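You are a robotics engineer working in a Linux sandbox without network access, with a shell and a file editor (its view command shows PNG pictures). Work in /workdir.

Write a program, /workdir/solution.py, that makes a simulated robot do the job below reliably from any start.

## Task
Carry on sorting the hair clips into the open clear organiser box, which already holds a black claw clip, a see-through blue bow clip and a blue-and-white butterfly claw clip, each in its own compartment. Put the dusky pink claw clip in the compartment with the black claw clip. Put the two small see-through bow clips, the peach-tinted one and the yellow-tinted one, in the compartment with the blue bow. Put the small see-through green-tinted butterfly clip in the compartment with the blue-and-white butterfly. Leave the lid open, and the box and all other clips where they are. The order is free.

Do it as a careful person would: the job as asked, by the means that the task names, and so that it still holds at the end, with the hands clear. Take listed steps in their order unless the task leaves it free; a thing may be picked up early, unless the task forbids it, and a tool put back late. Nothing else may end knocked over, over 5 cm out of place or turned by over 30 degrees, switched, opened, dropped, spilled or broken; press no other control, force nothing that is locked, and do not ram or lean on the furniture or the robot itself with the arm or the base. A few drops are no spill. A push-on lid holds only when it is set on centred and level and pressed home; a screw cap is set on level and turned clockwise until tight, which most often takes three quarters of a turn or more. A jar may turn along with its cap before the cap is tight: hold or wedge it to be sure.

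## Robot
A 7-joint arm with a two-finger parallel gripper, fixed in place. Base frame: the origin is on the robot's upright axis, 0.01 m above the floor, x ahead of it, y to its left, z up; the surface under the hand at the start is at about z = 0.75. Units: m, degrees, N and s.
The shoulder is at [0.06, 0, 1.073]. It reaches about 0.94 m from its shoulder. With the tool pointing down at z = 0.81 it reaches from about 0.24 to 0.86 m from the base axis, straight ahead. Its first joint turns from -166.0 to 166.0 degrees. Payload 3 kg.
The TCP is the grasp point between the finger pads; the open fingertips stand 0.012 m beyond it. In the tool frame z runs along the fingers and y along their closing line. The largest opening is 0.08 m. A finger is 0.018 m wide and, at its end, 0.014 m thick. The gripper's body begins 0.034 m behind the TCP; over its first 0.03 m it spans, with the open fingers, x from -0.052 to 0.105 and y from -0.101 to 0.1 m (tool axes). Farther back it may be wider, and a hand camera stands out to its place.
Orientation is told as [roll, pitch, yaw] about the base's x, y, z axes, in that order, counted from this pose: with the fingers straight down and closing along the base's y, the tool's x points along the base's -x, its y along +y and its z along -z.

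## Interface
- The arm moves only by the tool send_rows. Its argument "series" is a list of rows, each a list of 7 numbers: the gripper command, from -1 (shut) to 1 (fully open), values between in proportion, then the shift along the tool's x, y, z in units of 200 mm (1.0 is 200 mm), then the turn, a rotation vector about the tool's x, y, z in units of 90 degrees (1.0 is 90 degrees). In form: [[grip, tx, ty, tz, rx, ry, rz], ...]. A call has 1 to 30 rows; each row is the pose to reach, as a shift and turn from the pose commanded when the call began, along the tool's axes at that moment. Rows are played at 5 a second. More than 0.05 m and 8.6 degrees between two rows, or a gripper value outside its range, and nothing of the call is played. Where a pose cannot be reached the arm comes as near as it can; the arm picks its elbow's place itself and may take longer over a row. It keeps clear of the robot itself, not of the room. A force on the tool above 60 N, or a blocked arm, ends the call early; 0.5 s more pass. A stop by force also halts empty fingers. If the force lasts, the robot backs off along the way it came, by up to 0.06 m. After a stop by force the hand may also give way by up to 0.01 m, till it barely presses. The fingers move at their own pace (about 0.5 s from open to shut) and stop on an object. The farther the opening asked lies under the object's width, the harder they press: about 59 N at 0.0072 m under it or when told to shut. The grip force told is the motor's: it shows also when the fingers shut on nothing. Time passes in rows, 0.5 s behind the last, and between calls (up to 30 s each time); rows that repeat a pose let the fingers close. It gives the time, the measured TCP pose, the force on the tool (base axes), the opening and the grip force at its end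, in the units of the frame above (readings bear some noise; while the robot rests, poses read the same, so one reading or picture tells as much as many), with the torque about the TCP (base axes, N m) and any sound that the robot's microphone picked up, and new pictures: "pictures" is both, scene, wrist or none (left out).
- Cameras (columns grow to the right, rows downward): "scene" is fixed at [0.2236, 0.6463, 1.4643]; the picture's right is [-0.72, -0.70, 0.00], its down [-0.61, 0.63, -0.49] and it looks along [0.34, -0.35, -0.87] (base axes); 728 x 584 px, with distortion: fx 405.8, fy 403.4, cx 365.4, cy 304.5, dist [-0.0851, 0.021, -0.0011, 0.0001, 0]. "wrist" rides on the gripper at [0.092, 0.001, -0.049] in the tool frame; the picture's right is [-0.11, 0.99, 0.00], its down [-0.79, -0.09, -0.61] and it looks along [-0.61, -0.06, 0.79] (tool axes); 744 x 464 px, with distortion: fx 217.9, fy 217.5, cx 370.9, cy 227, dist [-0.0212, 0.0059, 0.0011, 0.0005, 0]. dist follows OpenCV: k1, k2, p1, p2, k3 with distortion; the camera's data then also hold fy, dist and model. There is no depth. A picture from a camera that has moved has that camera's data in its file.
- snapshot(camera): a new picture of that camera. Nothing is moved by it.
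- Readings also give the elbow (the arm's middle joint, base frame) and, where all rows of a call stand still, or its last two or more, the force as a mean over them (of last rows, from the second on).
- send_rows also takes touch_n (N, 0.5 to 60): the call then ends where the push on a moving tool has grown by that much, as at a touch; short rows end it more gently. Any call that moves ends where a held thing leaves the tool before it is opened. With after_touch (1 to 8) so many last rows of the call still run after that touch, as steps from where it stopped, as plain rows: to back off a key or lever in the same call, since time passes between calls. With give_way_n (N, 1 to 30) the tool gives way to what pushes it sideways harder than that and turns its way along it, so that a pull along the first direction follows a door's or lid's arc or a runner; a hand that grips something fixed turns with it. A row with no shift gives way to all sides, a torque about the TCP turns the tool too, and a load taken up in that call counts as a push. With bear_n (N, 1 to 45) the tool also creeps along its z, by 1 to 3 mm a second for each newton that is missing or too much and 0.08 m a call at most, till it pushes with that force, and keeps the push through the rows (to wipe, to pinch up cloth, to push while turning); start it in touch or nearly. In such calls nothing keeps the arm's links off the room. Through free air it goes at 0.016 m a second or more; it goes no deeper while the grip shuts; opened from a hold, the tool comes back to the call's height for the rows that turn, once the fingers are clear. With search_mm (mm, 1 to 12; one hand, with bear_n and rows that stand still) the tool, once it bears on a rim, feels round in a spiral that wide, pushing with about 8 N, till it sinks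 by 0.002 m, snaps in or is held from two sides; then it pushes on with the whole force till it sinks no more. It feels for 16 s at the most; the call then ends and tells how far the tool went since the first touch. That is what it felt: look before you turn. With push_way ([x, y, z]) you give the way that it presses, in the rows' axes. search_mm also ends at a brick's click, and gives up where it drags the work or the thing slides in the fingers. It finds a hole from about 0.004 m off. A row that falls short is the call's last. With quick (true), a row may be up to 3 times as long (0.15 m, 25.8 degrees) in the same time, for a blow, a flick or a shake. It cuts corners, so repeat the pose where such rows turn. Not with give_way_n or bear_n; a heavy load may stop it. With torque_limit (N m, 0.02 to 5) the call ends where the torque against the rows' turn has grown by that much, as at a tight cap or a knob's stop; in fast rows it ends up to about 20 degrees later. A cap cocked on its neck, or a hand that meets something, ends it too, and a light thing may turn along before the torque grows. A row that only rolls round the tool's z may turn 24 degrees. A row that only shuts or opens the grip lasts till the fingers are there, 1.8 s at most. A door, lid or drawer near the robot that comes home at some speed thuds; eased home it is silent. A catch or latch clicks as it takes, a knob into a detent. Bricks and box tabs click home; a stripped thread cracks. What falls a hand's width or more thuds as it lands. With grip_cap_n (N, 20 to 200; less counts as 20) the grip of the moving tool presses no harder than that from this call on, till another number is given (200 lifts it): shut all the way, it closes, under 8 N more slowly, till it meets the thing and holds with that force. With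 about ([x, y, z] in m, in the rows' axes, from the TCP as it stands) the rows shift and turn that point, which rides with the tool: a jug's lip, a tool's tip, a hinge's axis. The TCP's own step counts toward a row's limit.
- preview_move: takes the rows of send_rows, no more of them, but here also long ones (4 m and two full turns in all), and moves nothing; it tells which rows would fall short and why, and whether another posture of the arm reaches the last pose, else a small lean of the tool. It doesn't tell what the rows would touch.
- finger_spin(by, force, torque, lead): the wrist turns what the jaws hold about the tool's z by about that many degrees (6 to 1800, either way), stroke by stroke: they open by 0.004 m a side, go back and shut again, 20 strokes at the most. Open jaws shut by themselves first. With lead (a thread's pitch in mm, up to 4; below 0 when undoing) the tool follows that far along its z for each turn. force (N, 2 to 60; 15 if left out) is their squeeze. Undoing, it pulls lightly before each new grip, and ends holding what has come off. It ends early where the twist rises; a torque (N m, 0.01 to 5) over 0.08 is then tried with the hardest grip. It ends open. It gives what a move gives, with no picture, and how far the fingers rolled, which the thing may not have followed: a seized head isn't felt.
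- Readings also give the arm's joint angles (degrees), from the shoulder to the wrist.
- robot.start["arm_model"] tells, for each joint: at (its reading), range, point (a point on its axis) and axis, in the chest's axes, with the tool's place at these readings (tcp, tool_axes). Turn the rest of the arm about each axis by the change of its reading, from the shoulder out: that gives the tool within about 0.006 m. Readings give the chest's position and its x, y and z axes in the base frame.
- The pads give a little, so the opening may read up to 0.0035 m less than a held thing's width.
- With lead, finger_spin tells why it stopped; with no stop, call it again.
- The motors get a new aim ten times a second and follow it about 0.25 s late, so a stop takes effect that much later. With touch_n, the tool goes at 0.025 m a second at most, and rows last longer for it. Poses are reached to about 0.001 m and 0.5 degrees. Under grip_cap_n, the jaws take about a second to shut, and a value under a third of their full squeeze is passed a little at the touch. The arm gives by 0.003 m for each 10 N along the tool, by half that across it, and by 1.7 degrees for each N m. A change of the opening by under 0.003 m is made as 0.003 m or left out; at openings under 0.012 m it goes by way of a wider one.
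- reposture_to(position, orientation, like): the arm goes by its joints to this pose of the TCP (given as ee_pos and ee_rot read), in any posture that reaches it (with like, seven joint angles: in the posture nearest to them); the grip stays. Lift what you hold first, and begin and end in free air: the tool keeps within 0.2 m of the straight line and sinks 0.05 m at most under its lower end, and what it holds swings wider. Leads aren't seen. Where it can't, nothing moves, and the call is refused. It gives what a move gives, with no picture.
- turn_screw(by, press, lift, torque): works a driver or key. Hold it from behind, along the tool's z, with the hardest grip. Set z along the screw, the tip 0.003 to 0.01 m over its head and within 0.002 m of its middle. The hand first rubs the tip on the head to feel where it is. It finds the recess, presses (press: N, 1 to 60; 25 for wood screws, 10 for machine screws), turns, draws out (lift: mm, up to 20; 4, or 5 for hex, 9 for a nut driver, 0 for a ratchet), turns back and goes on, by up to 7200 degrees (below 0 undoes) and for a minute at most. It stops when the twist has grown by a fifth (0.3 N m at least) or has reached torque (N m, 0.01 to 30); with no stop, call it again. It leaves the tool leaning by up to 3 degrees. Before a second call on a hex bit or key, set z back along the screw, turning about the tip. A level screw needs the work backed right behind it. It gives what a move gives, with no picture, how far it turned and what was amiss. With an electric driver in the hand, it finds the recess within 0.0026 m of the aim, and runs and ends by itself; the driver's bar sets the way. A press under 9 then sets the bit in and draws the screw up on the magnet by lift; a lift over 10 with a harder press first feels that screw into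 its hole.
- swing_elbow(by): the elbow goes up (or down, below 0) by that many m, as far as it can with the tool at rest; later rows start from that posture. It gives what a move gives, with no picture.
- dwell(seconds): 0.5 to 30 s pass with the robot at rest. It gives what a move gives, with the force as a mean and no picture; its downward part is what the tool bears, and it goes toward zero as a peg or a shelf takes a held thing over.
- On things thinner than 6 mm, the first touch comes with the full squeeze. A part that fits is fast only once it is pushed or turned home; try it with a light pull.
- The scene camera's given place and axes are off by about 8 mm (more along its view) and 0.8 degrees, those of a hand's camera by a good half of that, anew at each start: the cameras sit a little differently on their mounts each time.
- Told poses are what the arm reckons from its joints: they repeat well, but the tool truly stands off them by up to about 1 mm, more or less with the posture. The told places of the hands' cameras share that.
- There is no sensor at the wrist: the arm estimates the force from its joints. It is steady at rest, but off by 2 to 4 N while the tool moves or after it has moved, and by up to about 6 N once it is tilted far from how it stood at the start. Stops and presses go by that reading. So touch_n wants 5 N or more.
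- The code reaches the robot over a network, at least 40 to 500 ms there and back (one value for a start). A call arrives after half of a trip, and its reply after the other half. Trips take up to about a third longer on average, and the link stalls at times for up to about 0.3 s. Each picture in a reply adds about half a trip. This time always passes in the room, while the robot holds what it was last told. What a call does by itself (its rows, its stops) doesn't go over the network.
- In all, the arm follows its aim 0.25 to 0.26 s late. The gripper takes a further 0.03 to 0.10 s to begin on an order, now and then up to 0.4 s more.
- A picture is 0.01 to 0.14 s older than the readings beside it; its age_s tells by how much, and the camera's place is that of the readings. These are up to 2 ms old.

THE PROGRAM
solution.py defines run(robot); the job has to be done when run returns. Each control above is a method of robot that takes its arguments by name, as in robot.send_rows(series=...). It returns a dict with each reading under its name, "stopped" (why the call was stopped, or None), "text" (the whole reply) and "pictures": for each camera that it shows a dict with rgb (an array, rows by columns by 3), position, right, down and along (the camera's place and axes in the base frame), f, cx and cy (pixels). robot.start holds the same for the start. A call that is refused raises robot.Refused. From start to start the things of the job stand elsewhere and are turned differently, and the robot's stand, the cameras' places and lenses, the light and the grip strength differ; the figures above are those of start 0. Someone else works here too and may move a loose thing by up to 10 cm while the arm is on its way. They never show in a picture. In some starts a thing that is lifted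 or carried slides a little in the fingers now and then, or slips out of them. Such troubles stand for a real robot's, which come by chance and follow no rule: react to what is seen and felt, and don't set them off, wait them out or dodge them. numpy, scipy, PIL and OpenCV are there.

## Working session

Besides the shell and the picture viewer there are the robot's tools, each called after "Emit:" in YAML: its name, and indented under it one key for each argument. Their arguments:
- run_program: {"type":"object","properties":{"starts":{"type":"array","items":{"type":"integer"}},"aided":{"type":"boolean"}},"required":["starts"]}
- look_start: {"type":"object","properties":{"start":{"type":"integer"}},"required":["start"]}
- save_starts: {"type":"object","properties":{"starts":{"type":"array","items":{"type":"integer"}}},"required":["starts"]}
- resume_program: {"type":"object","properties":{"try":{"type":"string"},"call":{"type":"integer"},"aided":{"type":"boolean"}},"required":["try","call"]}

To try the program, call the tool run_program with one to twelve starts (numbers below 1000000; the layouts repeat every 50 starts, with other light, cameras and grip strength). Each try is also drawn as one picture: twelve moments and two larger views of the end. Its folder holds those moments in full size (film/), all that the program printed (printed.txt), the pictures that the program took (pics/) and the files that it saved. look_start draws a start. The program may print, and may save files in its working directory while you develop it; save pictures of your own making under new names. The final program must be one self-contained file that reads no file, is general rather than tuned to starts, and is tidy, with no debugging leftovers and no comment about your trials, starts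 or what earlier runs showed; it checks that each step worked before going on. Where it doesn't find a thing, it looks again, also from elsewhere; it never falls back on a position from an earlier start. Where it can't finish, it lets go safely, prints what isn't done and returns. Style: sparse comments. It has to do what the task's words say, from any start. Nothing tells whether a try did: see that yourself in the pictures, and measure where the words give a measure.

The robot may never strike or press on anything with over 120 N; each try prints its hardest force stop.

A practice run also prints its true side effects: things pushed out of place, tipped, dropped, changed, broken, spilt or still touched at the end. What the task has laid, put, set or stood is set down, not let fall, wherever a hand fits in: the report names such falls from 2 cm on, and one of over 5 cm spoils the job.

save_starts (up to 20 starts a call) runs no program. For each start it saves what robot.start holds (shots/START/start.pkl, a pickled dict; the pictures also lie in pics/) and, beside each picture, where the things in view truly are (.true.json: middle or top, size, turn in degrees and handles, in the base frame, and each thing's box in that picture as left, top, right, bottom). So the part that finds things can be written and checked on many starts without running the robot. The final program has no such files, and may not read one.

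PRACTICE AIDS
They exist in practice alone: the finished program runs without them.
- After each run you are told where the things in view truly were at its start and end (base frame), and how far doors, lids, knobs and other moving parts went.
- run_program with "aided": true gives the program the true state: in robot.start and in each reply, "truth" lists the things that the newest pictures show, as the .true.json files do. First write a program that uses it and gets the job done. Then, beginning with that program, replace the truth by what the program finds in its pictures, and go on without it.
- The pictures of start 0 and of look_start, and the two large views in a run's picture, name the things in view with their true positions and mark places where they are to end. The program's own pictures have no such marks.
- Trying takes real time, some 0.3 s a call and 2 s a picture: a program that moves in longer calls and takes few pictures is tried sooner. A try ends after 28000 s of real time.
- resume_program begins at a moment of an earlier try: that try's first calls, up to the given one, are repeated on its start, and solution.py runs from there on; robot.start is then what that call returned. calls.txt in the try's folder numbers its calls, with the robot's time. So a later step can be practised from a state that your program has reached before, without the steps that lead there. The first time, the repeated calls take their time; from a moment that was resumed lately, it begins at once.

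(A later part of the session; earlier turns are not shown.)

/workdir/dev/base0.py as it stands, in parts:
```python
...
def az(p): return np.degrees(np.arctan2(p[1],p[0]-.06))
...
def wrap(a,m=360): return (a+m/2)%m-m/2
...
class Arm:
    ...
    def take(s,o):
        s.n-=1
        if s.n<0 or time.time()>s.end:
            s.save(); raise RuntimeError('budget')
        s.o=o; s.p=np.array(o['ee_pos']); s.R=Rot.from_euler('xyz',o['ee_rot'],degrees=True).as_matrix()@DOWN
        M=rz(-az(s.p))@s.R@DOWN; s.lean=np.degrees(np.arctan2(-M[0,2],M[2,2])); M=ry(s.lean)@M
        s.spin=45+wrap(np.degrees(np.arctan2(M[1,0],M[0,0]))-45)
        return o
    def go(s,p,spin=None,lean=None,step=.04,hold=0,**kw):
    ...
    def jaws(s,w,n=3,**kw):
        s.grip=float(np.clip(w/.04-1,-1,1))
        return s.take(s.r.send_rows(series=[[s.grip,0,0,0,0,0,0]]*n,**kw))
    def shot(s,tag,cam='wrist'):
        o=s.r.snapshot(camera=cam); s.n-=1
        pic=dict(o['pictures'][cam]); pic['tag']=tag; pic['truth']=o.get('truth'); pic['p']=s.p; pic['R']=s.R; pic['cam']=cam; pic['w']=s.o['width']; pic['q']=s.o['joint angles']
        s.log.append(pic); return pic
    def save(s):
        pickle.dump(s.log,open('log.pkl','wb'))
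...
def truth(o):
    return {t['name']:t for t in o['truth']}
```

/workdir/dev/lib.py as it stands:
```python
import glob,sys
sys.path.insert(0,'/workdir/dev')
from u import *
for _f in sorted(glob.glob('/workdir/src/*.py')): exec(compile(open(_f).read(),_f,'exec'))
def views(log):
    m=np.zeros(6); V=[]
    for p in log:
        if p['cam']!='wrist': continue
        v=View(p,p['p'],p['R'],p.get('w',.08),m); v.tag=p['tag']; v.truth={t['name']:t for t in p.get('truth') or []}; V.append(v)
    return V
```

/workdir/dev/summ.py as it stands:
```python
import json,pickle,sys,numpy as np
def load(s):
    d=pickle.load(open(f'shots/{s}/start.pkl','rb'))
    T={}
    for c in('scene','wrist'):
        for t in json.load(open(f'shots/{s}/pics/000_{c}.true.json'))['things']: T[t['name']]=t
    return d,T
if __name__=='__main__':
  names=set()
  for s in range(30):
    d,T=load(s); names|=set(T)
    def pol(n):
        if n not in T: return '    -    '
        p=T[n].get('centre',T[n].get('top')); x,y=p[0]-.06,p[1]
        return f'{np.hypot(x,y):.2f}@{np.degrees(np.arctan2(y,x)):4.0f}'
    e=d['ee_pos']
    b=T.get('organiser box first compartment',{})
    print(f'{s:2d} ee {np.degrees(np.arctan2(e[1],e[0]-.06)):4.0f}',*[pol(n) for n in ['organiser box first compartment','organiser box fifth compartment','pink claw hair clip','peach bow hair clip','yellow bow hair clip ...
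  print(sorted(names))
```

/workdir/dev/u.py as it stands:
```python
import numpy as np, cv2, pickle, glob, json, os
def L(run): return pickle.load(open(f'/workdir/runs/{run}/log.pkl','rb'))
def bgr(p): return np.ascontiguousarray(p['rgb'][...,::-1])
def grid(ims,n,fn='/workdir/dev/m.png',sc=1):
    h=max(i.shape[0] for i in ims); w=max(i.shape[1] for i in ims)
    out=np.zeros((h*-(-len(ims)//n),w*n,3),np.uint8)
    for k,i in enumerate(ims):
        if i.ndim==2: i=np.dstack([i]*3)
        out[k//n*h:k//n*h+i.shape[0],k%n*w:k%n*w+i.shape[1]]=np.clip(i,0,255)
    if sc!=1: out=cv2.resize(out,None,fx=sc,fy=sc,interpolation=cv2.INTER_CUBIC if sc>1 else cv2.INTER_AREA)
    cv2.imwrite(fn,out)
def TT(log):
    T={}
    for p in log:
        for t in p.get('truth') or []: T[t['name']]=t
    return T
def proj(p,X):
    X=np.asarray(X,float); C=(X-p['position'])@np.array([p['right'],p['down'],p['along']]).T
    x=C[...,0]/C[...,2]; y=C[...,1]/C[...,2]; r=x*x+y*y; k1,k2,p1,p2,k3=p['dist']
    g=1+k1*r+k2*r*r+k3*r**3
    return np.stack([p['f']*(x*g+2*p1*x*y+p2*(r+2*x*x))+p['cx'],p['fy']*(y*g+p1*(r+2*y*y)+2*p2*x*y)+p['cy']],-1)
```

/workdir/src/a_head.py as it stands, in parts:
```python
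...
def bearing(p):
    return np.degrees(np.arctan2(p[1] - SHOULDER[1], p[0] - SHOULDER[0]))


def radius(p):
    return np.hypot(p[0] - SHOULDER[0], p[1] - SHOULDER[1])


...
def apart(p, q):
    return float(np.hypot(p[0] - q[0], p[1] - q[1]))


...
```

```bash
cd /workdir; cat runs/009_*/state.txt | grep -v '^  open'
```

```text
peach bow above w0.0006 | blue b -20 18 11 y-2 t0 | black  -95 20 9 y-3 t97 | blue b 57 15 13 y-17 t91
yellow bow above w0.0000 | blue b -20 18 11 y-2 t0 | black  -95 20 9 y-3 t97 | blue b 57 15 13 y-17 t91
green butterfly above w0.0000 | blue b -20 18 11 y-2 t0 | blue b 57 15 13 y-17 t91
pink claw above w0.0360 | blue b -20 18 11 y-2 t0 | black  -95 20 9 y-3 t97 | pink c -93 -3 77 y90 t104
  down 0.0315 | blue b -20 18 11 y-3 t1 | black  -94 21 9 y-3 t97 | pink c -93 -3 26 y90 t104
  up | blue b -20 18 16 y-8 t27 | black  -94 21 9 y-3 t97 | pink c -92 -4 17 y91 t106
peach bow above w0.0238 | blue b -19 18 11 y-3 t0 | black  -93 20 9 y-3 t97 | blue b 58 15 13 y-17 t91 | peach  -19 -8 86 y180 t0
  down 0.0187 | blue b -19 18 11 y-3 t0 | black  -93 20 9 y-3 t97 | blue b 58 15 13 y-17 t91 | peach  -19 -7 21 y180 t0
  up | blue b -20 13 11 y-2 t1 | black  -94 17 9 y-3 t97 | blue b 57 11 13 y-18 t91 | peach  -17 -20 10 y-178 t0
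yellow bow above w0.0234 | blue b -20 13 11 y-2 t1 | black  -94 17 9 y-3 t97 | blue b 57 11 13 y-18 t91 | peach  -17 -20 10 y-178 t0 | yellow -18 -11 86 y180 t0
  down 0.0291 | blue b -20 13 11 y-2 t1 | black  -94 17 9 y-3 t97 | blue b 57 11 13 y-18 t91 | peach  -17 -20 10 y-178 t0 | yellow -18 -11 32 y180 t0
  up | blue b -20 13 13 y-2 t14 | black  -94 17 9 y-3 t97 | blue b 57 11 13 y-19 t91 | peach  -16 -23 10 y177 t4 | yellow -20 -8 16 y-175 t18
green butterfly above w0.0203 | blue b -20 15 16 y-9 t27 | blue b 57 11 13 y-19 t91 | peach  -16 -24 10 y174 t6 | yellow -21 -6 12 y-178 t10 | green  56 -20 86 y180 t1
  down 0.0372 | blue b -20 15 16 y-9 t27 | blue b 57 11 13 y-19 t91 | peach  -16 -24 10 y174 t6 | yellow -21 -6 12 y-178 t10 | green  57 -19 40 y180 t1
  up | blue b -20 15 16 y-9 t27 | blue b 57 11 13 y-19 t91 | peach  -16 -24 10 y174 t6 | yellow -21 -6 12 y-178 t10 | green  55 -20 10 y-178 t0
pink claw above w0.0358 | blue b -20 15 16 y-9 t27 | black  -94 17 9 y-3 t97 | peach  -16 -24 10 y174 t6 | yellow -21 -6 12 y-178 t10 | green  55 -20 10 y-178 t0 | pink c -93 -4 77 y90 t104
  down 0.0339 | blue b -20 15 16 y-9 t27 | black  -94 18 9 y-3 t96 | peach  -16 -24 10 y174 t6 | yellow -21 -6 12 y-178 t10 | green  55 -20 10 y-178 t0 | pink c -94 -3 28 y90 t104
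  up | blue b -20 15 16 y-9 t27 | black  -94 19 9 y-3 t97 | peach  -16 -24 10 y174 t6 | yellow -21 -6 12 y-178 t10 | green  55 -20 10 y-178 t0 | pink c -93 -5 17 y91 t105
peach bow above w0.0240 | blue b -19 18 11 y-2 t0 | black  -94 20 9 y-2 t97 | blue b 57 15 13 y-17 t91 | peach  -19 -5 86 y-179 t0
  down 0.0192 | blue b -19 18 11 y-2 t0 | black  -94 20 9 y-2 t97 | blue b 57 15 13 y-17 t91 | peach  -19 -7 21 y-179 t0
  up | blue b -19 16 11 y-2 t0 | black  -94 18 9 y-2 t97 | blue b 57 14 13 y-17 t91 | peach  -16 -12 10 y-177 t0
yellow bow above w0.0000 | blue b -19 16 11 y-2 t0 | black  -94 18 9 y-2 t97 | blue b 57 14 13 y-17 t91 | peach  -16 -12 10 y-177 t0
green butterfly above w0.0205 | blue b -19 16 11 y-2 t0 | blue b 57 14 13 y-17 t91 | peach  -16 -12 10 y-177 t0 | green  58 -17 85 y-0 t0
  down 0.0380 | blue b -19 16 11 y-2 t0 | blue b 57 14 13 y-17 t91 | peach  -16 -12 10 y-177 t0 | green  56 -17 41 y-0 t0
  up | blue b -19 16 11 y-2 t1 | blue b 57 14 13 y-18 t91 | peach  -16 -12 10 y-177 t0 | green  56 -17 10 y1 t0
pink claw above w0.0359 | blue b -19 16 11 y-2 t1 | black  -94 18 9 y-2 t97 | peach  -16 -12 10 y-177 t0 | green  56 -17 10 y1 t0 | pink c -93 -3 77 y90 t104
  down 0.0333 | blue b -19 16 11 y-2 t1 | black  -94 19 9 y-2 t97 | peach  -16 -12 10 y-177 t0 | green  56 -17 10 y1 t0 | pink c -93 -2 27 y90 t104
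  up | blue b -20 20 16 y-13 t30 | black  -93 23 9 y-3 t97 | peach  -16 -12 10 y-176 t0 | green  56 -17 10 y1 t0 | pink c -92 1 18 y93 t104
```

```bash
cd /workdir/dev; cat > t6.py <<'E'
from lib import *
np.set_printoptions(precision=4,suppress=True,linewidth=170)
for r in ('009_start3','009_start6'):
    print([(p['tag'].split()[0],p['w']) for p in L(r)])
E
python3 t6.py; grep '^  open' ../runs/009_start3/state.txt | head -2;  sed -n 1,28p ../runs/009_start10/calls.txt | tr '\n' ';'
```

```text
[('peach', 0.0238), ('down', 0.0238), ('open', 0.0279), ('up', 0.0279), ('yellow', 0.0234), ('down', 0.0234), ('open', 0.0274), ('up', 0.0274), ('green', 0.0203), ('down', 0.0203), ('open', 0.0243), ('up', 0.0243), ('pink', 0.0358), ('down', 0.0358), ('open', 0.0398), ('up', 0.0398)]
[('peach', 0.024), ('down', 0.024), ('open', 0.0279), ('up', 0.0279), ('yellow', 0.0), ('green', 0.0205), ('down', 0.0205), ('open', 0.0244), ('up', 0.0244), ('pink', 0.0359), ('down', 0.0359), ('open', 0.0398), ('up', 0.0398)]
  open | blue b -20 13 11 y-2 t1 | black  -94 17 9 y-3 t97 | blue b 57 11 13 y-18 t91 | peach  -17 -20 10 y-178 t0
  open | blue b -20 13 11 y-2 t2 | black  -94 17 9 y-3 t97 | blue b 57 11 13 y-19 t91 | peach  -16 -22 10 y178 t1 | yellow -21 -6 14 y-177 t7
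1 1.7 s send_rows;2 5.3 s send_rows;3 6.3 s send_rows;4 8.3 s send_rows;5 9.3 s send_rows;6 12.0 s send_rows;7 13.4 s send_rows;8 14.2 s send_rows;9 17.5 s send_rows;10 18.7 s send_rows;11 20.7 s send_rows;12 21.6 s send_rows;13 21.7 s snapshot;14 24.2 s send_rows;15 25.7 s send_rows;16 26.5 s send_rows;17 30.0 s send_rows;18 31.3 s send_rows;19 33.8 s send_rows;20 34.6 s send_rows;21 34.8 s snapshot;22 39.6 s send_rows;23 41.8 s send_rows;24 42.7 s send_rows;25 46.1 s send_rows;26 47.8 s send_rows;27 52.2 s send_rows;28 53.0 s send_rows;
```

```bash
cd /workdir
cat > dev/ex7.py <<'E'
def run(robot):
    a=Arm(robot,260,900)
    T=truth(robot.start)
    def out(*x): print(*x,file=open('state.txt','a'))
    cs=np.array([T[f'organiser box {k} compartment']['top'] for k in('first','fifth')])
    U=cs[1]-cs[0]; U/=np.linalg.norm(U); V=np.array([-U[1],U[0],0]); C=cs.mean(0)+.01875*U-.003*Z
    yaw=np.degrees(np.arctan2(U[1],U[0])); ztrue=C[2]
    def state(tag,names):
        N=truth(a.shot(tag)); T.update(N); s='%.0fs '%a.o['clock']+tag
        for n in ['clear organiser box','blue bow']+names:
            t=N.get(n+' hair clip',N.get(n))
            if t: d=t['centre']-C; s+=' | %s %.0f %.0f %.0f y%.0f t%d'%(n[:5],d@U*1e3,d@V*1e3,(t['centre'][2]-ztrue)*1e3,wrap(t['yaw']-yaw),t['tilt'])
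        out(s)
    def held(tag,n):
        N=truth(a.shot(tag)); T.update(N); t=N.get(n+' hair clip')
        out('   ',tag,n,a.o['width'],a.o['grip_force'],(a.o['stopped'] or '')[:70],t and (np.round(a.R.T@(t['centre']-a.p)*1e3),t['tilt']),a.o.get('sound'))
        return a.o['width']>.01 and not a.o['stopped']
    p=(np.array(T['peach bow hair clip']['centre'])*[1,1,0]+[0,0,C[2]+.02])-.045*V
    a.jaws(.002); a.go(p+.05*Z,0,0); a.go(p); a.go(p-.015*Z,step=.002,touch_n=5); zt=a.p[2]-.0122; a.go(p+.05*Z); out('zt',zt-ztrue)
    for n,k,hg,u,v,h in PLAN:
      for tr in range(3):
        c=np.array(T[n+' hair clip']['centre']); a.grip=.3; a.go(np.r_[c[:2],zt+.1],0,0); T.update(truth(a.shot('look')))
        t=T[n+' hair clip']; c=np.array(t['centre'])
        if 'claw' in n: c=c+.0015*np.array([-np.sin(np.radians(t['yaw'])),np.cos(np.radians(t['yaw'])),0])
        c[2]=zt+.012+hg
        spin=wrap(t['yaw']+k-90-az(c)-50,180)+50
        a.go(c+.07*Z,spin,0); a.go(c+.005*Z,step=.02); a.go(c,spin,0)
        o=a.jaws(0,6,grip_cap_n=20); w=o['width']; held('shut',n)
        a.go(np.r_[c[:2],zt+.08],step=.02)
        if not held('lift',n): continue
        p=C+u*U+v*V; p[2]=zt+.08; sp=wrap(yaw-az(p)-90,180)+90
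        a.go(p,sp,0,step=.025)
        if not held('over',n): continue
        p[2]=zt+.012+h
        a.go(p+.004*Z,sp,0,step=.005,touch_n=5); a.go(p,sp,0); state('down v%.4f h%.4f'%((a.p-C)@V,a.p[2]-zt-.012),[n])
        a.jaws(w+.003); state('open',[n]); a.go(p+.09*Z,step=.01); state('up',[n])
        a.take(robot.dwell(seconds=15)); state('wait',[n])
        break
    a.save()
PLAN=[('peach bow',90,.003,-.01875,-.0055,.019),('yellow bow',90,.003,-.01875,-.010,.027),('green butterfly',90,.003,.05625,-.016,.037),('pink claw',0,.013,-.09375,-.007,.036)]
E
cat dev/base0.py dev/ex7.py > solution.py
```

```text
(no output)
```

Emit:
run_program:
  starts: [3,10]
  aided: true

```text
start 3: the program ran to its end; ended at 160 s after 85 calls; force stops 0; side effects: none; picture: runs/010_start3/film.png
truly, at the start (base frame, m): pink claw hair clip middle [0.678, 0.3, 0.761], turned -27.0 degrees; organiser box first compartment top [0.748, 0.238, 0.757], turned -92.0 degrees; peach bow hair clip middle [0.616, 0.243, 0.761], turned -9.0 degrees; organiser box third compartment top [0.746, 0.163, 0.757], turned -92.0 degrees; green butterfly hair clip middle [0.459, 0.206, 0.761], turned 113.0 degrees; organiser box fifth compartment top [0.743, 0.088, 0.757], turned -92.0 degrees; yellow bow hair clip middle [0.493, 0.276, 0.761], turned 133.0 degrees; silver bow hair clip middle [0.517, 0.001, 0.761], turned -19.0 degrees; cream spotted bow hair clip middle [0.526, 0.066, 0.763], turned 2.0 degrees; pink bear hair clip middle [0.551, 0.099, 0.762], turned -87.0 degrees; long pale pink hair clip middle [0.572, 0.08, 0.761], turned 3.0 degrees; lilac flower hair clip middle [0.601, 0.08, 0.767], turned 14.0 degrees; white plush rabbit middle [0.581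, -0.094, 0.771]; pink flat hair clip jaw middle [0.611, 0.007, 0.766], turned to -0.0 degrees (shut 0.0, open 26.0); blue star hair clip middle [0.588, 0.106, 0.761], turned -98.0 degrees; pink flat hair clip middle [0.605, 0.011, 0.761], turned 140.0 degrees
truly, at the end (base frame, m): pink claw hair clip middle [0.739, 0.237, 0.771], turned 0.0 degrees; organiser box first compartment top [0.742, 0.238, 0.757], turned -91.0 degrees; peach bow hair clip middle [0.726, 0.163, 0.764], turned 104.0 degrees; organiser box third compartment top [0.741, 0.163, 0.757], turned -91.0 degrees; organiser box fifth compartment top [0.739, 0.088, 0.757], turned -91.0 degrees; yellow bow hair clip middle [0.739, 0.165, 0.773], turned 95.0 degrees; pink claw hair clip jaw middle [0.731, 0.241, 0.782], turned to -0.0 degrees (shut 0.0, open 52.0); black claw hair clip jaw middle [0.767, 0.238, 0.772], turned to -0.0 degrees (shut 0.0, open 52.0); black claw hair clip middle [0.765, 0.238, 0.763], turned -94.0 degrees; blue bow hair clip middle [0.76, 0.164, 0.77], turned -101.0 degrees; yellow bow hair clip jaw middle [0.74, 0.164, 0.767], turned to -0.0 degrees (shut 0.0, open 24.0); clear organiser box middle [0.737, 0.145, 0.782], turned -91.0 degrees; yellow box handle middle [0.82, 0.143, 0.786], turned to 0.3 degrees (shut 0.0, open 90.0); organiser box lid middle [0.845, 0.142, 0.786], turned to 194.0 degrees (shut 0.0, open 194.0); blue butterfly claw hair clip jaw middle [0.754, 0.087, 0.781], turned to -0.0 degrees (shut 0.0, open 52.0); frosted flat hair clip jaw middle [0.646, 0.134, 0.76], turned to -0.0 degrees (shut 0.0, open 26.0)
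truly, parts that move: pink flat hair clip jaw turns from 0 (shut) to 26 (open) degrees: -0 at the start, -0 to -0 on the way, -0 at the end; black flat hair clip jaw turns from 0 (shut) to 26 (open) degrees: -0 at the start, -0 to -0 on the way, -0 at the end; pink claw hair clip jaw turns from 0 (shut) to 52 (open) degrees: -0 at the start, -0 to -0 on the way, -0 at the end; frosted flat hair clip jaw turns from 0 (shut) to 26 (open) degrees: -0 at the start, -0 to -0 on the way, -0 at the end; black claw hair clip jaw turns from 0 (shut) to 52 (open) degrees: -0 at the start, -0 to -0 on the way, -0 at the end; yellow bow hair clip jaw turns from 0 (shut) to 24 (open) degrees: -0 at the start, -0 to -0 on the way, -0 at the end; blue star hair clip jaw turns from 0 (shut) to 24 (open) degrees: -0 at the start, -0 to -0 on the way, -0 at the end; peach bow hair clip jaw turns from 0 (shut) to 24 (open) degrees: -0 at the start, -0 to -0 on the way, -0 at the end

start 10: the program ran to its end; ended at 167 s after 85 calls; force stops 0; side effects: pink claw hair clip was let fall 2 cm into its place; green butterfly hair clip was let fall 3 cm into its place; picture: runs/010_start10/film.png
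truly, at the start (base frame, m): pink claw hair clip middle [0.659, 0.388, 0.764], turned -21.0 degrees; organiser box first compartment top [0.734, 0.274, 0.761], turned -82.0 degrees; peach bow hair clip middle [0.556, 0.377, 0.765], turned 114.0 degrees; organiser box third compartment top [0.745, 0.2, 0.761], turned -82.0 degrees; green butterfly hair clip middle [0.576, 0.557, 0.765], turned 37.0 degrees; organiser box fifth compartment top [0.756, 0.126, 0.761], turned -82.0 degrees; yellow bow hair clip middle [0.487, 0.436, 0.765], turned -61.0 degrees; white plush rabbit middle [0.572, -0.007, 0.775]; pink plush hair clip jaw middle [0.664, 0.006, 0.792], turned to -0.0 degrees (shut 0.0, open 24.0); pink plush hair clip middle [0.668, 0.006, 0.788], turned 1.0 degrees; silver bow hair clip middle [0.474, 0.113, 0.765], turned -40.0 degrees; cotton bud tub lid middle [0.658, -0.383, 0.843], turned -149.0 degrees; pink flat hair clip jaw middle [0.594, 0.088, 0.77], turned to -0.0 degrees (shut 0.0, open 26.0); blue flat hair clip middle [0.587, 0.077, 0.759], turned -157.0 degrees; blue flat hair clip jaw middle [0.594, 0.08, 0.764], turned to -0.0 degrees (shut 0.0, open 26.0); pink plush middle [0.671, 0.016, 0.771]
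truly, at the end (base frame, m): pink claw hair clip middle [0.728, 0.272, 0.767], turned 9.0 degrees; organiser box first compartment top [0.733, 0.274, 0.761], turned -82.0 degrees; peach bow hair clip middle [0.736, 0.196, 0.768], turned 87.0 degrees; organiser box third compartment top [0.744, 0.2, 0.761], turned -82.0 degrees; green butterfly hair clip middle [0.737, 0.121, 0.768], turned 93.0 degrees; organiser box fifth compartment top [0.755, 0.126, 0.761], turned -82.0 degrees; yellow bow hair clip middle [0.735, 0.198, 0.779], turned -74.0 degrees; pink claw hair clip jaw middle [0.727, 0.274, 0.781], turned to -0.0 degrees (shut 0.0, open 52.0); black claw hair clip jaw middle [0.762, 0.278, 0.775], turned to -0.0 degrees (shut 0.0, open 52.0); black claw hair clip middle [0.76, 0.278, 0.767], turned -81.0 degrees; blue bow hair clip middle [0.762, 0.204, 0.774], turned -90.0 degrees; blue bow hair clip jaw middle [0.764, 0.207, 0.768], turned to -0.0 degrees (shut 0.0, open 24.0); clear organiser box middle [0.743, 0.181, 0.786], turned -82.0 degrees; yellow box handle middle [0.825, 0.193, 0.789], turned to 0.4 degrees (shut 0.0, open 90.0); organiser box lid middle [0.85, 0.197, 0.79], turned to 194.0 degrees (shut 0.0, open 194.0); black flat hair clip jaw middle [0.608, 0.224, 0.764], turned to -0.0 degrees (shut 0.0, open 26.0)
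truly, parts that move: pink plush hair clip jaw turns from 0 (shut) to 24 (open) degrees: -0 at the start, -0 to -0 on the way, -0 at the end; pink flat hair clip jaw turns from 0 (shut) to 26 (open) degrees: -0 at the start, -0 to -0 on the way, -0 at the end; blue flat hair clip jaw turns from 0 (shut) to 26 (open) degrees: -0 at the start, -0 to -0 on the way, -0 at the end; pink claw hair clip jaw turns from 0 (shut) to 52 (open) degrees: -0 at the start, -0 to -0 on the way, -0 at the end; black flat hair clip jaw turns from 0 (shut) to 26 (open) degrees: -0 at the start, -0 to -0 on the way, -0 at the end; clear shell hair clip jaw turns from 0 (shut) to 24 (open) degrees: -0 at the start, -0 to -0 on the way, -0 at the end; cream spotted bow hair clip jaw turns from 0 (shut) to 24 (open) degrees: -0 at the start, -0 to -0 on the way, -0 at the end; long pale pink hair clip jaw turns from 0 (shut) to 24 (open) degrees: -0 at the start, -0 to -0 on the way, -0 at the end
```

```bash
cd /workdir; cat runs/010_start10/state.txt; grep -v '^    ' runs/010_start3/state.txt
```

```text
zt 0.00039999999999995595
    shut peach bow 0.0239 17.5  (array([1., 0., 9.]), 0) None
    lift peach bow 0.0239 17.1  (array([ 1., -0.,  9.]), 1) None
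    over peach bow 0.0239 17.6  (array([1., 1., 9.]), 0) None
28s down v-0.0052 h0.0198 | clear -0 -4 28 y-0 t0 | blue  -20 18 11 y-2 t0 | peach -18 -5 23 y179 t0
29s open | clear -0 -4 28 y-0 t0 | blue  -20 18 11 y-2 t0 | peach -17 -11 11 y170 t44
32s up | clear -0 -4 28 y-0 t0 | blue  -20 18 11 y-2 t0 | peach -17 -11 11 y170 t44
48s wait | clear -0 -4 28 y-0 t0 | blue  -20 18 11 y-2 t0 | peach -17 -11 11 y170 t44
    shut yellow bow 0.0232 17.2  (array([ 0., -1.,  9.]), 0) None
    lift yellow bow 0.0232 17.3  (array([ 0., -1.,  9.]), 1) None
    over yellow bow 0.0232 16.7  (array([ 0., -0., 10.]), 0) None
69s down v-0.0107 h0.0265 | clear -0 -4 28 y-0 t0 | blue  -20 18 11 y-2 t0 | yello -18 -10 30 y1 t0
70s open | clear -0 -5 28 y-0 t0 | blue  -19 16 11 y-2 t1 | yello -18 -10 21 y9 t3
73s up | clear -0 -5 28 y-0 t0 | blue  -19 16 11 y-2 t1 | yello -18 -10 21 y9 t3
89s wait | clear -0 -5 28 y-0 t0 | blue  -19 16 11 y-2 t1 | yello -18 -10 21 y9 t3
    shut green butterfly 0.0205 17.1  (array([-0.,  0.,  8.]), 0) None
    lift green butterfly 0.0205 16.7  (array([ 1., -0.,  8.]), 1) None
    over green butterfly 0.0205 17.2  (array([ 0., -0.,  8.]), 1) None
109s down v-0.0164 h0.0364 | clear -0 -5 28 y-0 t0 | blue  -19 16 11 y-2 t1 | green 57 -16 41 y180 t1
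111s open | clear -0 -5 28 y-0 t0 | blue  -19 16 11 y-2 t1 | green 57 -19 10 y175 t0
114s up | clear -0 -5 28 y-0 t0 | blue  -19 16 11 y-2 t1 | green 57 -19 10 y175 t0
129s wait | clear -0 -5 28 y-0 t0 | blue  -19 16 11 y-2 t1 | green 57 -19 10 y175 t0
    shut pink claw 0.036 17.7  (array([ 1., -0., 19.]), 104) None
    lift pink claw 0.036 17.7  (array([ 1., -1., 19.]), 104) None
    over pink claw 0.036 17.3  (array([ 2., -1., 18.]), 103) None
147s down v-0.0070 h0.0364 | clear -0 -5 28 y-0 t0 | blue  -20 17 16 y-8 t27 | pink  -93 -6 30 y90 t103
148s open | clear -0 -5 28 y-0 t0 | blue  -20 17 16 y-8 t27 | pink  -92 -6 9 y91 t104
151s up | clear -0 -5 28 y-0 t0 | blue  -20 17 16 y-8 t27 | pink  -92 -6 9 y91 t104
167s wait | clear -0 -5 28 y-0 t0 | blue  -20 17 16 y-8 t27 | pink  -92 -6 9 y91 t104
zt 0.0017000000000000348
26s down v-0.0067 h0.0181 | clear 0 -3 28 y-0 t0 | blue  -19 18 11 y-3 t0 | peach -19 -7 21 y180 t0
27s open | clear -0 -8 28 y1 t0 | blue  -20 13 11 y-2 t0 | peach -16 -18 11 y-167 t44
30s up | clear -0 -8 28 y1 t0 | blue  -20 13 11 y-2 t0 | peach -16 -18 11 y-167 t44
46s wait | clear -0 -8 28 y1 t0 | blue  -20 13 11 y-2 t0 | peach -16 -18 11 y-167 t44
65s down v-0.0107 h0.0273 | clear -0 -8 28 y1 t0 | blue  -20 13 11 y-2 t0 | yello -18 -11 31 y180 t1
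67s open | clear -0 -8 28 y1 t0 | blue  -20 13 11 y-2 t1 | yello -19 -8 20 y173 t28
69s up | clear -0 -8 28 y1 t0 | blue  -20 14 16 y-9 t27 | yello -21 -7 19 y-173 t23
85s wait | clear -0 -8 28 y1 t0 | blue  -20 14 16 y-9 t27 | yello -21 -7 19 y-173 t23
104s down v-0.0161 h0.0373 | clear -0 -8 28 y1 t0 | blue  -20 14 16 y-9 t27 | green 55 -17 40 y180 t0
105s open | clear -0 -8 28 y1 t0 | blue  -20 14 16 y-9 t27 | green 53 -26 10 y-76 t41
108s up | clear -0 -8 28 y1 t0 | blue  -20 14 16 y-9 t27 | green 53 -26 10 y-76 t41
123s wait | clear -0 -8 28 y1 t0 | blue  -20 14 16 y-9 t27 | green 53 -26 10 y-76 t41
140s down v-0.0069 h0.0364 | clear -0 -8 28 y1 t0 | blue  -20 14 16 y-9 t27 | pink  -93 -7 31 y90 t104
141s open | clear -0 -8 28 y1 t0 | blue  -20 14 16 y-9 t27 | pink  -92 -9 17 y92 t106
144s up | clear -0 -8 28 y1 t0 | blue  -20 14 16 y-9 t27 | pink  -92 -9 17 y92 t106
160s wait | clear -0 -8 28 y1 t0 | blue  -20 14 16 y-9 t27 | pink  -92 -9 17 y92 t106
```

```bash
cd /workdir
cat > dev/t7.py <<'E'
import sys; sys.path.insert(0,'dev')
from summ import load
from lib import *
A=[];D=[]
for s in range(30):
    d,T=load(s); sc=d['pictures']['scene']; p=sc['position']+sc['along']*(.76-sc['position'][2])/sc['along'][2]
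    b=T['organiser box first compartment']['top']
    cl=[T[n+' hair clip']['centre'] for n in('pink claw','peach bow','yellow bow','green butterfly') if n+' hair clip' in T]
    bs=[wrap(bearing(c)-bearing(b)) for c in cl]
    A.append([radius(p),wrap(bearing(p)-bearing(b)),min(bs),max(bs),wrap(bearing(d['ee_pos'])-bearing(b))])
    o=[t['centre'] for n,t in T.items() if 'jaw' not in n and 'centre' in t]
    D.append(min(apart(c,q) for c in cl for q in o if q!=c))
A=np.array(A); np.set_printoptions(precision=2,suppress=True,linewidth=200)
print(A.T.round(2)[0]); print(A.T[1:].round()); print(np.round(np.array(D)*1e3))
E
python3 dev/t7.py
```

```text
[0.57 0.83 0.75 0.68 0.48 0.62 0.52 1.09 0.69 1.   0.67 0.69 0.6  0.95 0.5  2.36 0.3  0.54 0.72 0.37 0.74 0.27 1.15 0.56 0.46 0.74 0.55 0.46 0.64 0.31]
[[  16.  -39.  -12.    8.    7.   33.  -36.   11.   67.    2.  -20.    8.   -0.   14.   20.   11.  -44.   22.   -7.   10.  -35. -115.   33.   23.   34.  -21.    8.    6.   -1.  -36.]
 [  11.   10.   10.    5.   10.   -2.    2.   10.   10.    1.   11.    6.   10.   10.   10.  -18.    4.   11.   -8.    7.    3.  -10.    9.    9.    6.    9.    8.   10.   11.    4.]
 [  25.   25.   23.   13.   18.   19.   17.   22.   21.   12.   25.   14.   20.   20.   22.   23.   17.   23.   23.   21.   23.   11.   19.   25.   22.   21.   29.   23.   29.   23.]
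 [  32.   18.  -31.  -15.   38.  -25.  -29.   45.  -42.   22.  -39.   48.  -37.   21.   46.   -6.  -43.   36.  -15.   43.  -35.  -25.   -2.   -2.   38.   13.   37.    2.   20.   56.]]
[ 67. 135.  78.  78.  79.  75.  87.  70.  70.  45.  91.  56.  59.  84.  54.  84. 105. 153.  54.  87.  74.  56.  78.  84.  48. 102.  64.  73. 179.  76.]
```

```bash
cd /workdir && ls && ls dev src runs && cat dev/base0.py
```

```text
dev
pics
runs
shots
solution.py
src
start0
dev:
base0.py
ex1.py
ex2.py
ex3.py
ex4.py
ex5.py
ex6.py
ex7.py
lib.py
m.png
m2.png
summ.py
t1.py
t2.py
t3.py
t4.py
t5.py
t6.py
t7.py
u.py

runs:
003_start0
004_start1
004_start12
004_start4
004_start7
005_start0
006_start0
007_start10
008_start3
009_start10
009_start3
009_start6
010_start10
010_start3

src:
a_head.py
b_view.py
import numpy as np, cv2, pickle, time, os
from scipy.spatial.transform import Rotation as Rot
DOWN=np.diag([-1.,1.,-1.])
SH=np.array([.06,0,1.073]); Z=np.array([0,0,1.])
def rz(a): return Rot.from_euler('z',a,degrees=True).as_matrix()
def ry(a): return Rot.from_euler('y',a,degrees=True).as_matrix()
def rx(a): return Rot.from_euler('x',a,degrees=True).as_matrix()
def az(p): return np.degrees(np.arctan2(p[1],p[0]-.06))
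def rad(p): return np.hypot(p[1],p[0]-.06)
def pol(r,a,z): return np.array([.06+r*np.cos(np.radians(a)),r*np.sin(np.radians(a)),z])
def wrap(a,m=360): return (a+m/2)%m-m/2
def orient(p,spin,lean=0):
    return rz(az(p))@ry(-lean)@rz(spin)@DOWN
class Arm:
    def __init__(s,robot,budget=400,secs=900):
        s.r=robot; s.grip=1; s.n=budget; s.end=time.time()+secs; s.take(robot.start); s.log=[]
        w=robot.start['pictures']['wrist']
        s.cp=s.R.T@(w['position']-s.p); s.cR=s.R.T@np.array([w['right'],w['down'],w['along']]).T
    def take(s,o):
        s.n-=1
        if s.n<0 or time.time()>s.end:
            s.save(); raise RuntimeError('budget')
        s.o=o; s.p=np.array(o['ee_pos']); s.R=Rot.from_euler('xyz',o['ee_rot'],degrees=True).as_matrix()@DOWN
        M=rz(-az(s.p))@s.R@DOWN; s.lean=np.degrees(np.arctan2(-M[0,2],M[2,2])); M=ry(s.lean)@M
        s.spin=45+wrap(np.degrees(np.arctan2(M[1,0],M[0,0]))-45)
        return o
    def go(s,p,spin=None,lean=None,step=.04,hold=0,**kw):
        p=np.array(p,float); spin=s.spin if spin is None else spin; lean=s.lean if lean is None else lean
        for _ in range(4):
            n=int(max(1,np.ceil(np.linalg.norm(p-s.p)/step),np.ceil((abs(spin-s.spin)+abs(lean-s.lean)+1.3*abs(wrap(az(p)-az(s.p))))/8)))
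            rows=[]
            for k in list(range(1,n+1))+[n]*hold:
                t=k/n; q=s.p+t*(p-s.p); R=orient(q,s.spin+t*(spin-s.spin),s.lean+t*(lean-s.lean))
                rows.append([float(x) for x in (s.grip,*(s.R.T@(q-s.p)/.2),*(Rot.from_matrix(s.R.T@R).as_rotvec(degrees=True)/90))])
            o=s.take(s.r.send_rows(series=rows[:30],**kw))
            if len(rows)<=30 or o['stopped']: break
        e=np.linalg.norm(s.p-p)
        if e>.002 and not o["stopped"]: print('short',np.round(s.p-p,4),o['stopped'],o['joint angles'])
        return o
    def jaws(s,w,n=3,**kw):
        s.grip=float(np.clip(w/.04-1,-1,1))
        return s.take(s.r.send_rows(series=[[s.grip,0,0,0,0,0,0]]*n,**kw))
    def shot(s,tag,cam='wrist'):
        o=s.r.snapshot(camera=cam); s.n-=1
        pic=dict(o['pictures'][cam]); pic['tag']=tag; pic['truth']=o.get('truth'); pic['p']=s.p; pic['R']=s.R; pic['cam']=cam; pic['w']=s.o['width']; pic['q']=s.o['joint angles']
        s.log.append(pic); return pic
    def save(s):
        pickle.dump(s.log,open('log.pkl','wb'))
def stretch(p,lean):
    a=np.radians(lean); r=np.hypot(p[0]-.06,p[1])
    return np.hypot(r-.207*np.sin(a)-.088*np.cos(a), p[2]+.207*np.cos(a)-.088*np.sin(a)-1.073)
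def minlean(p,L=.71):
    ls=np.arange(0,50,.5); s=np.array([stretch(p,l) for l in ls])
    return ls[np.argmax(s<=L)] if (s<=L).any() else ls[s.argmin()]
def truth(o):
    return {t['name']:t for t in o['truth']}
```

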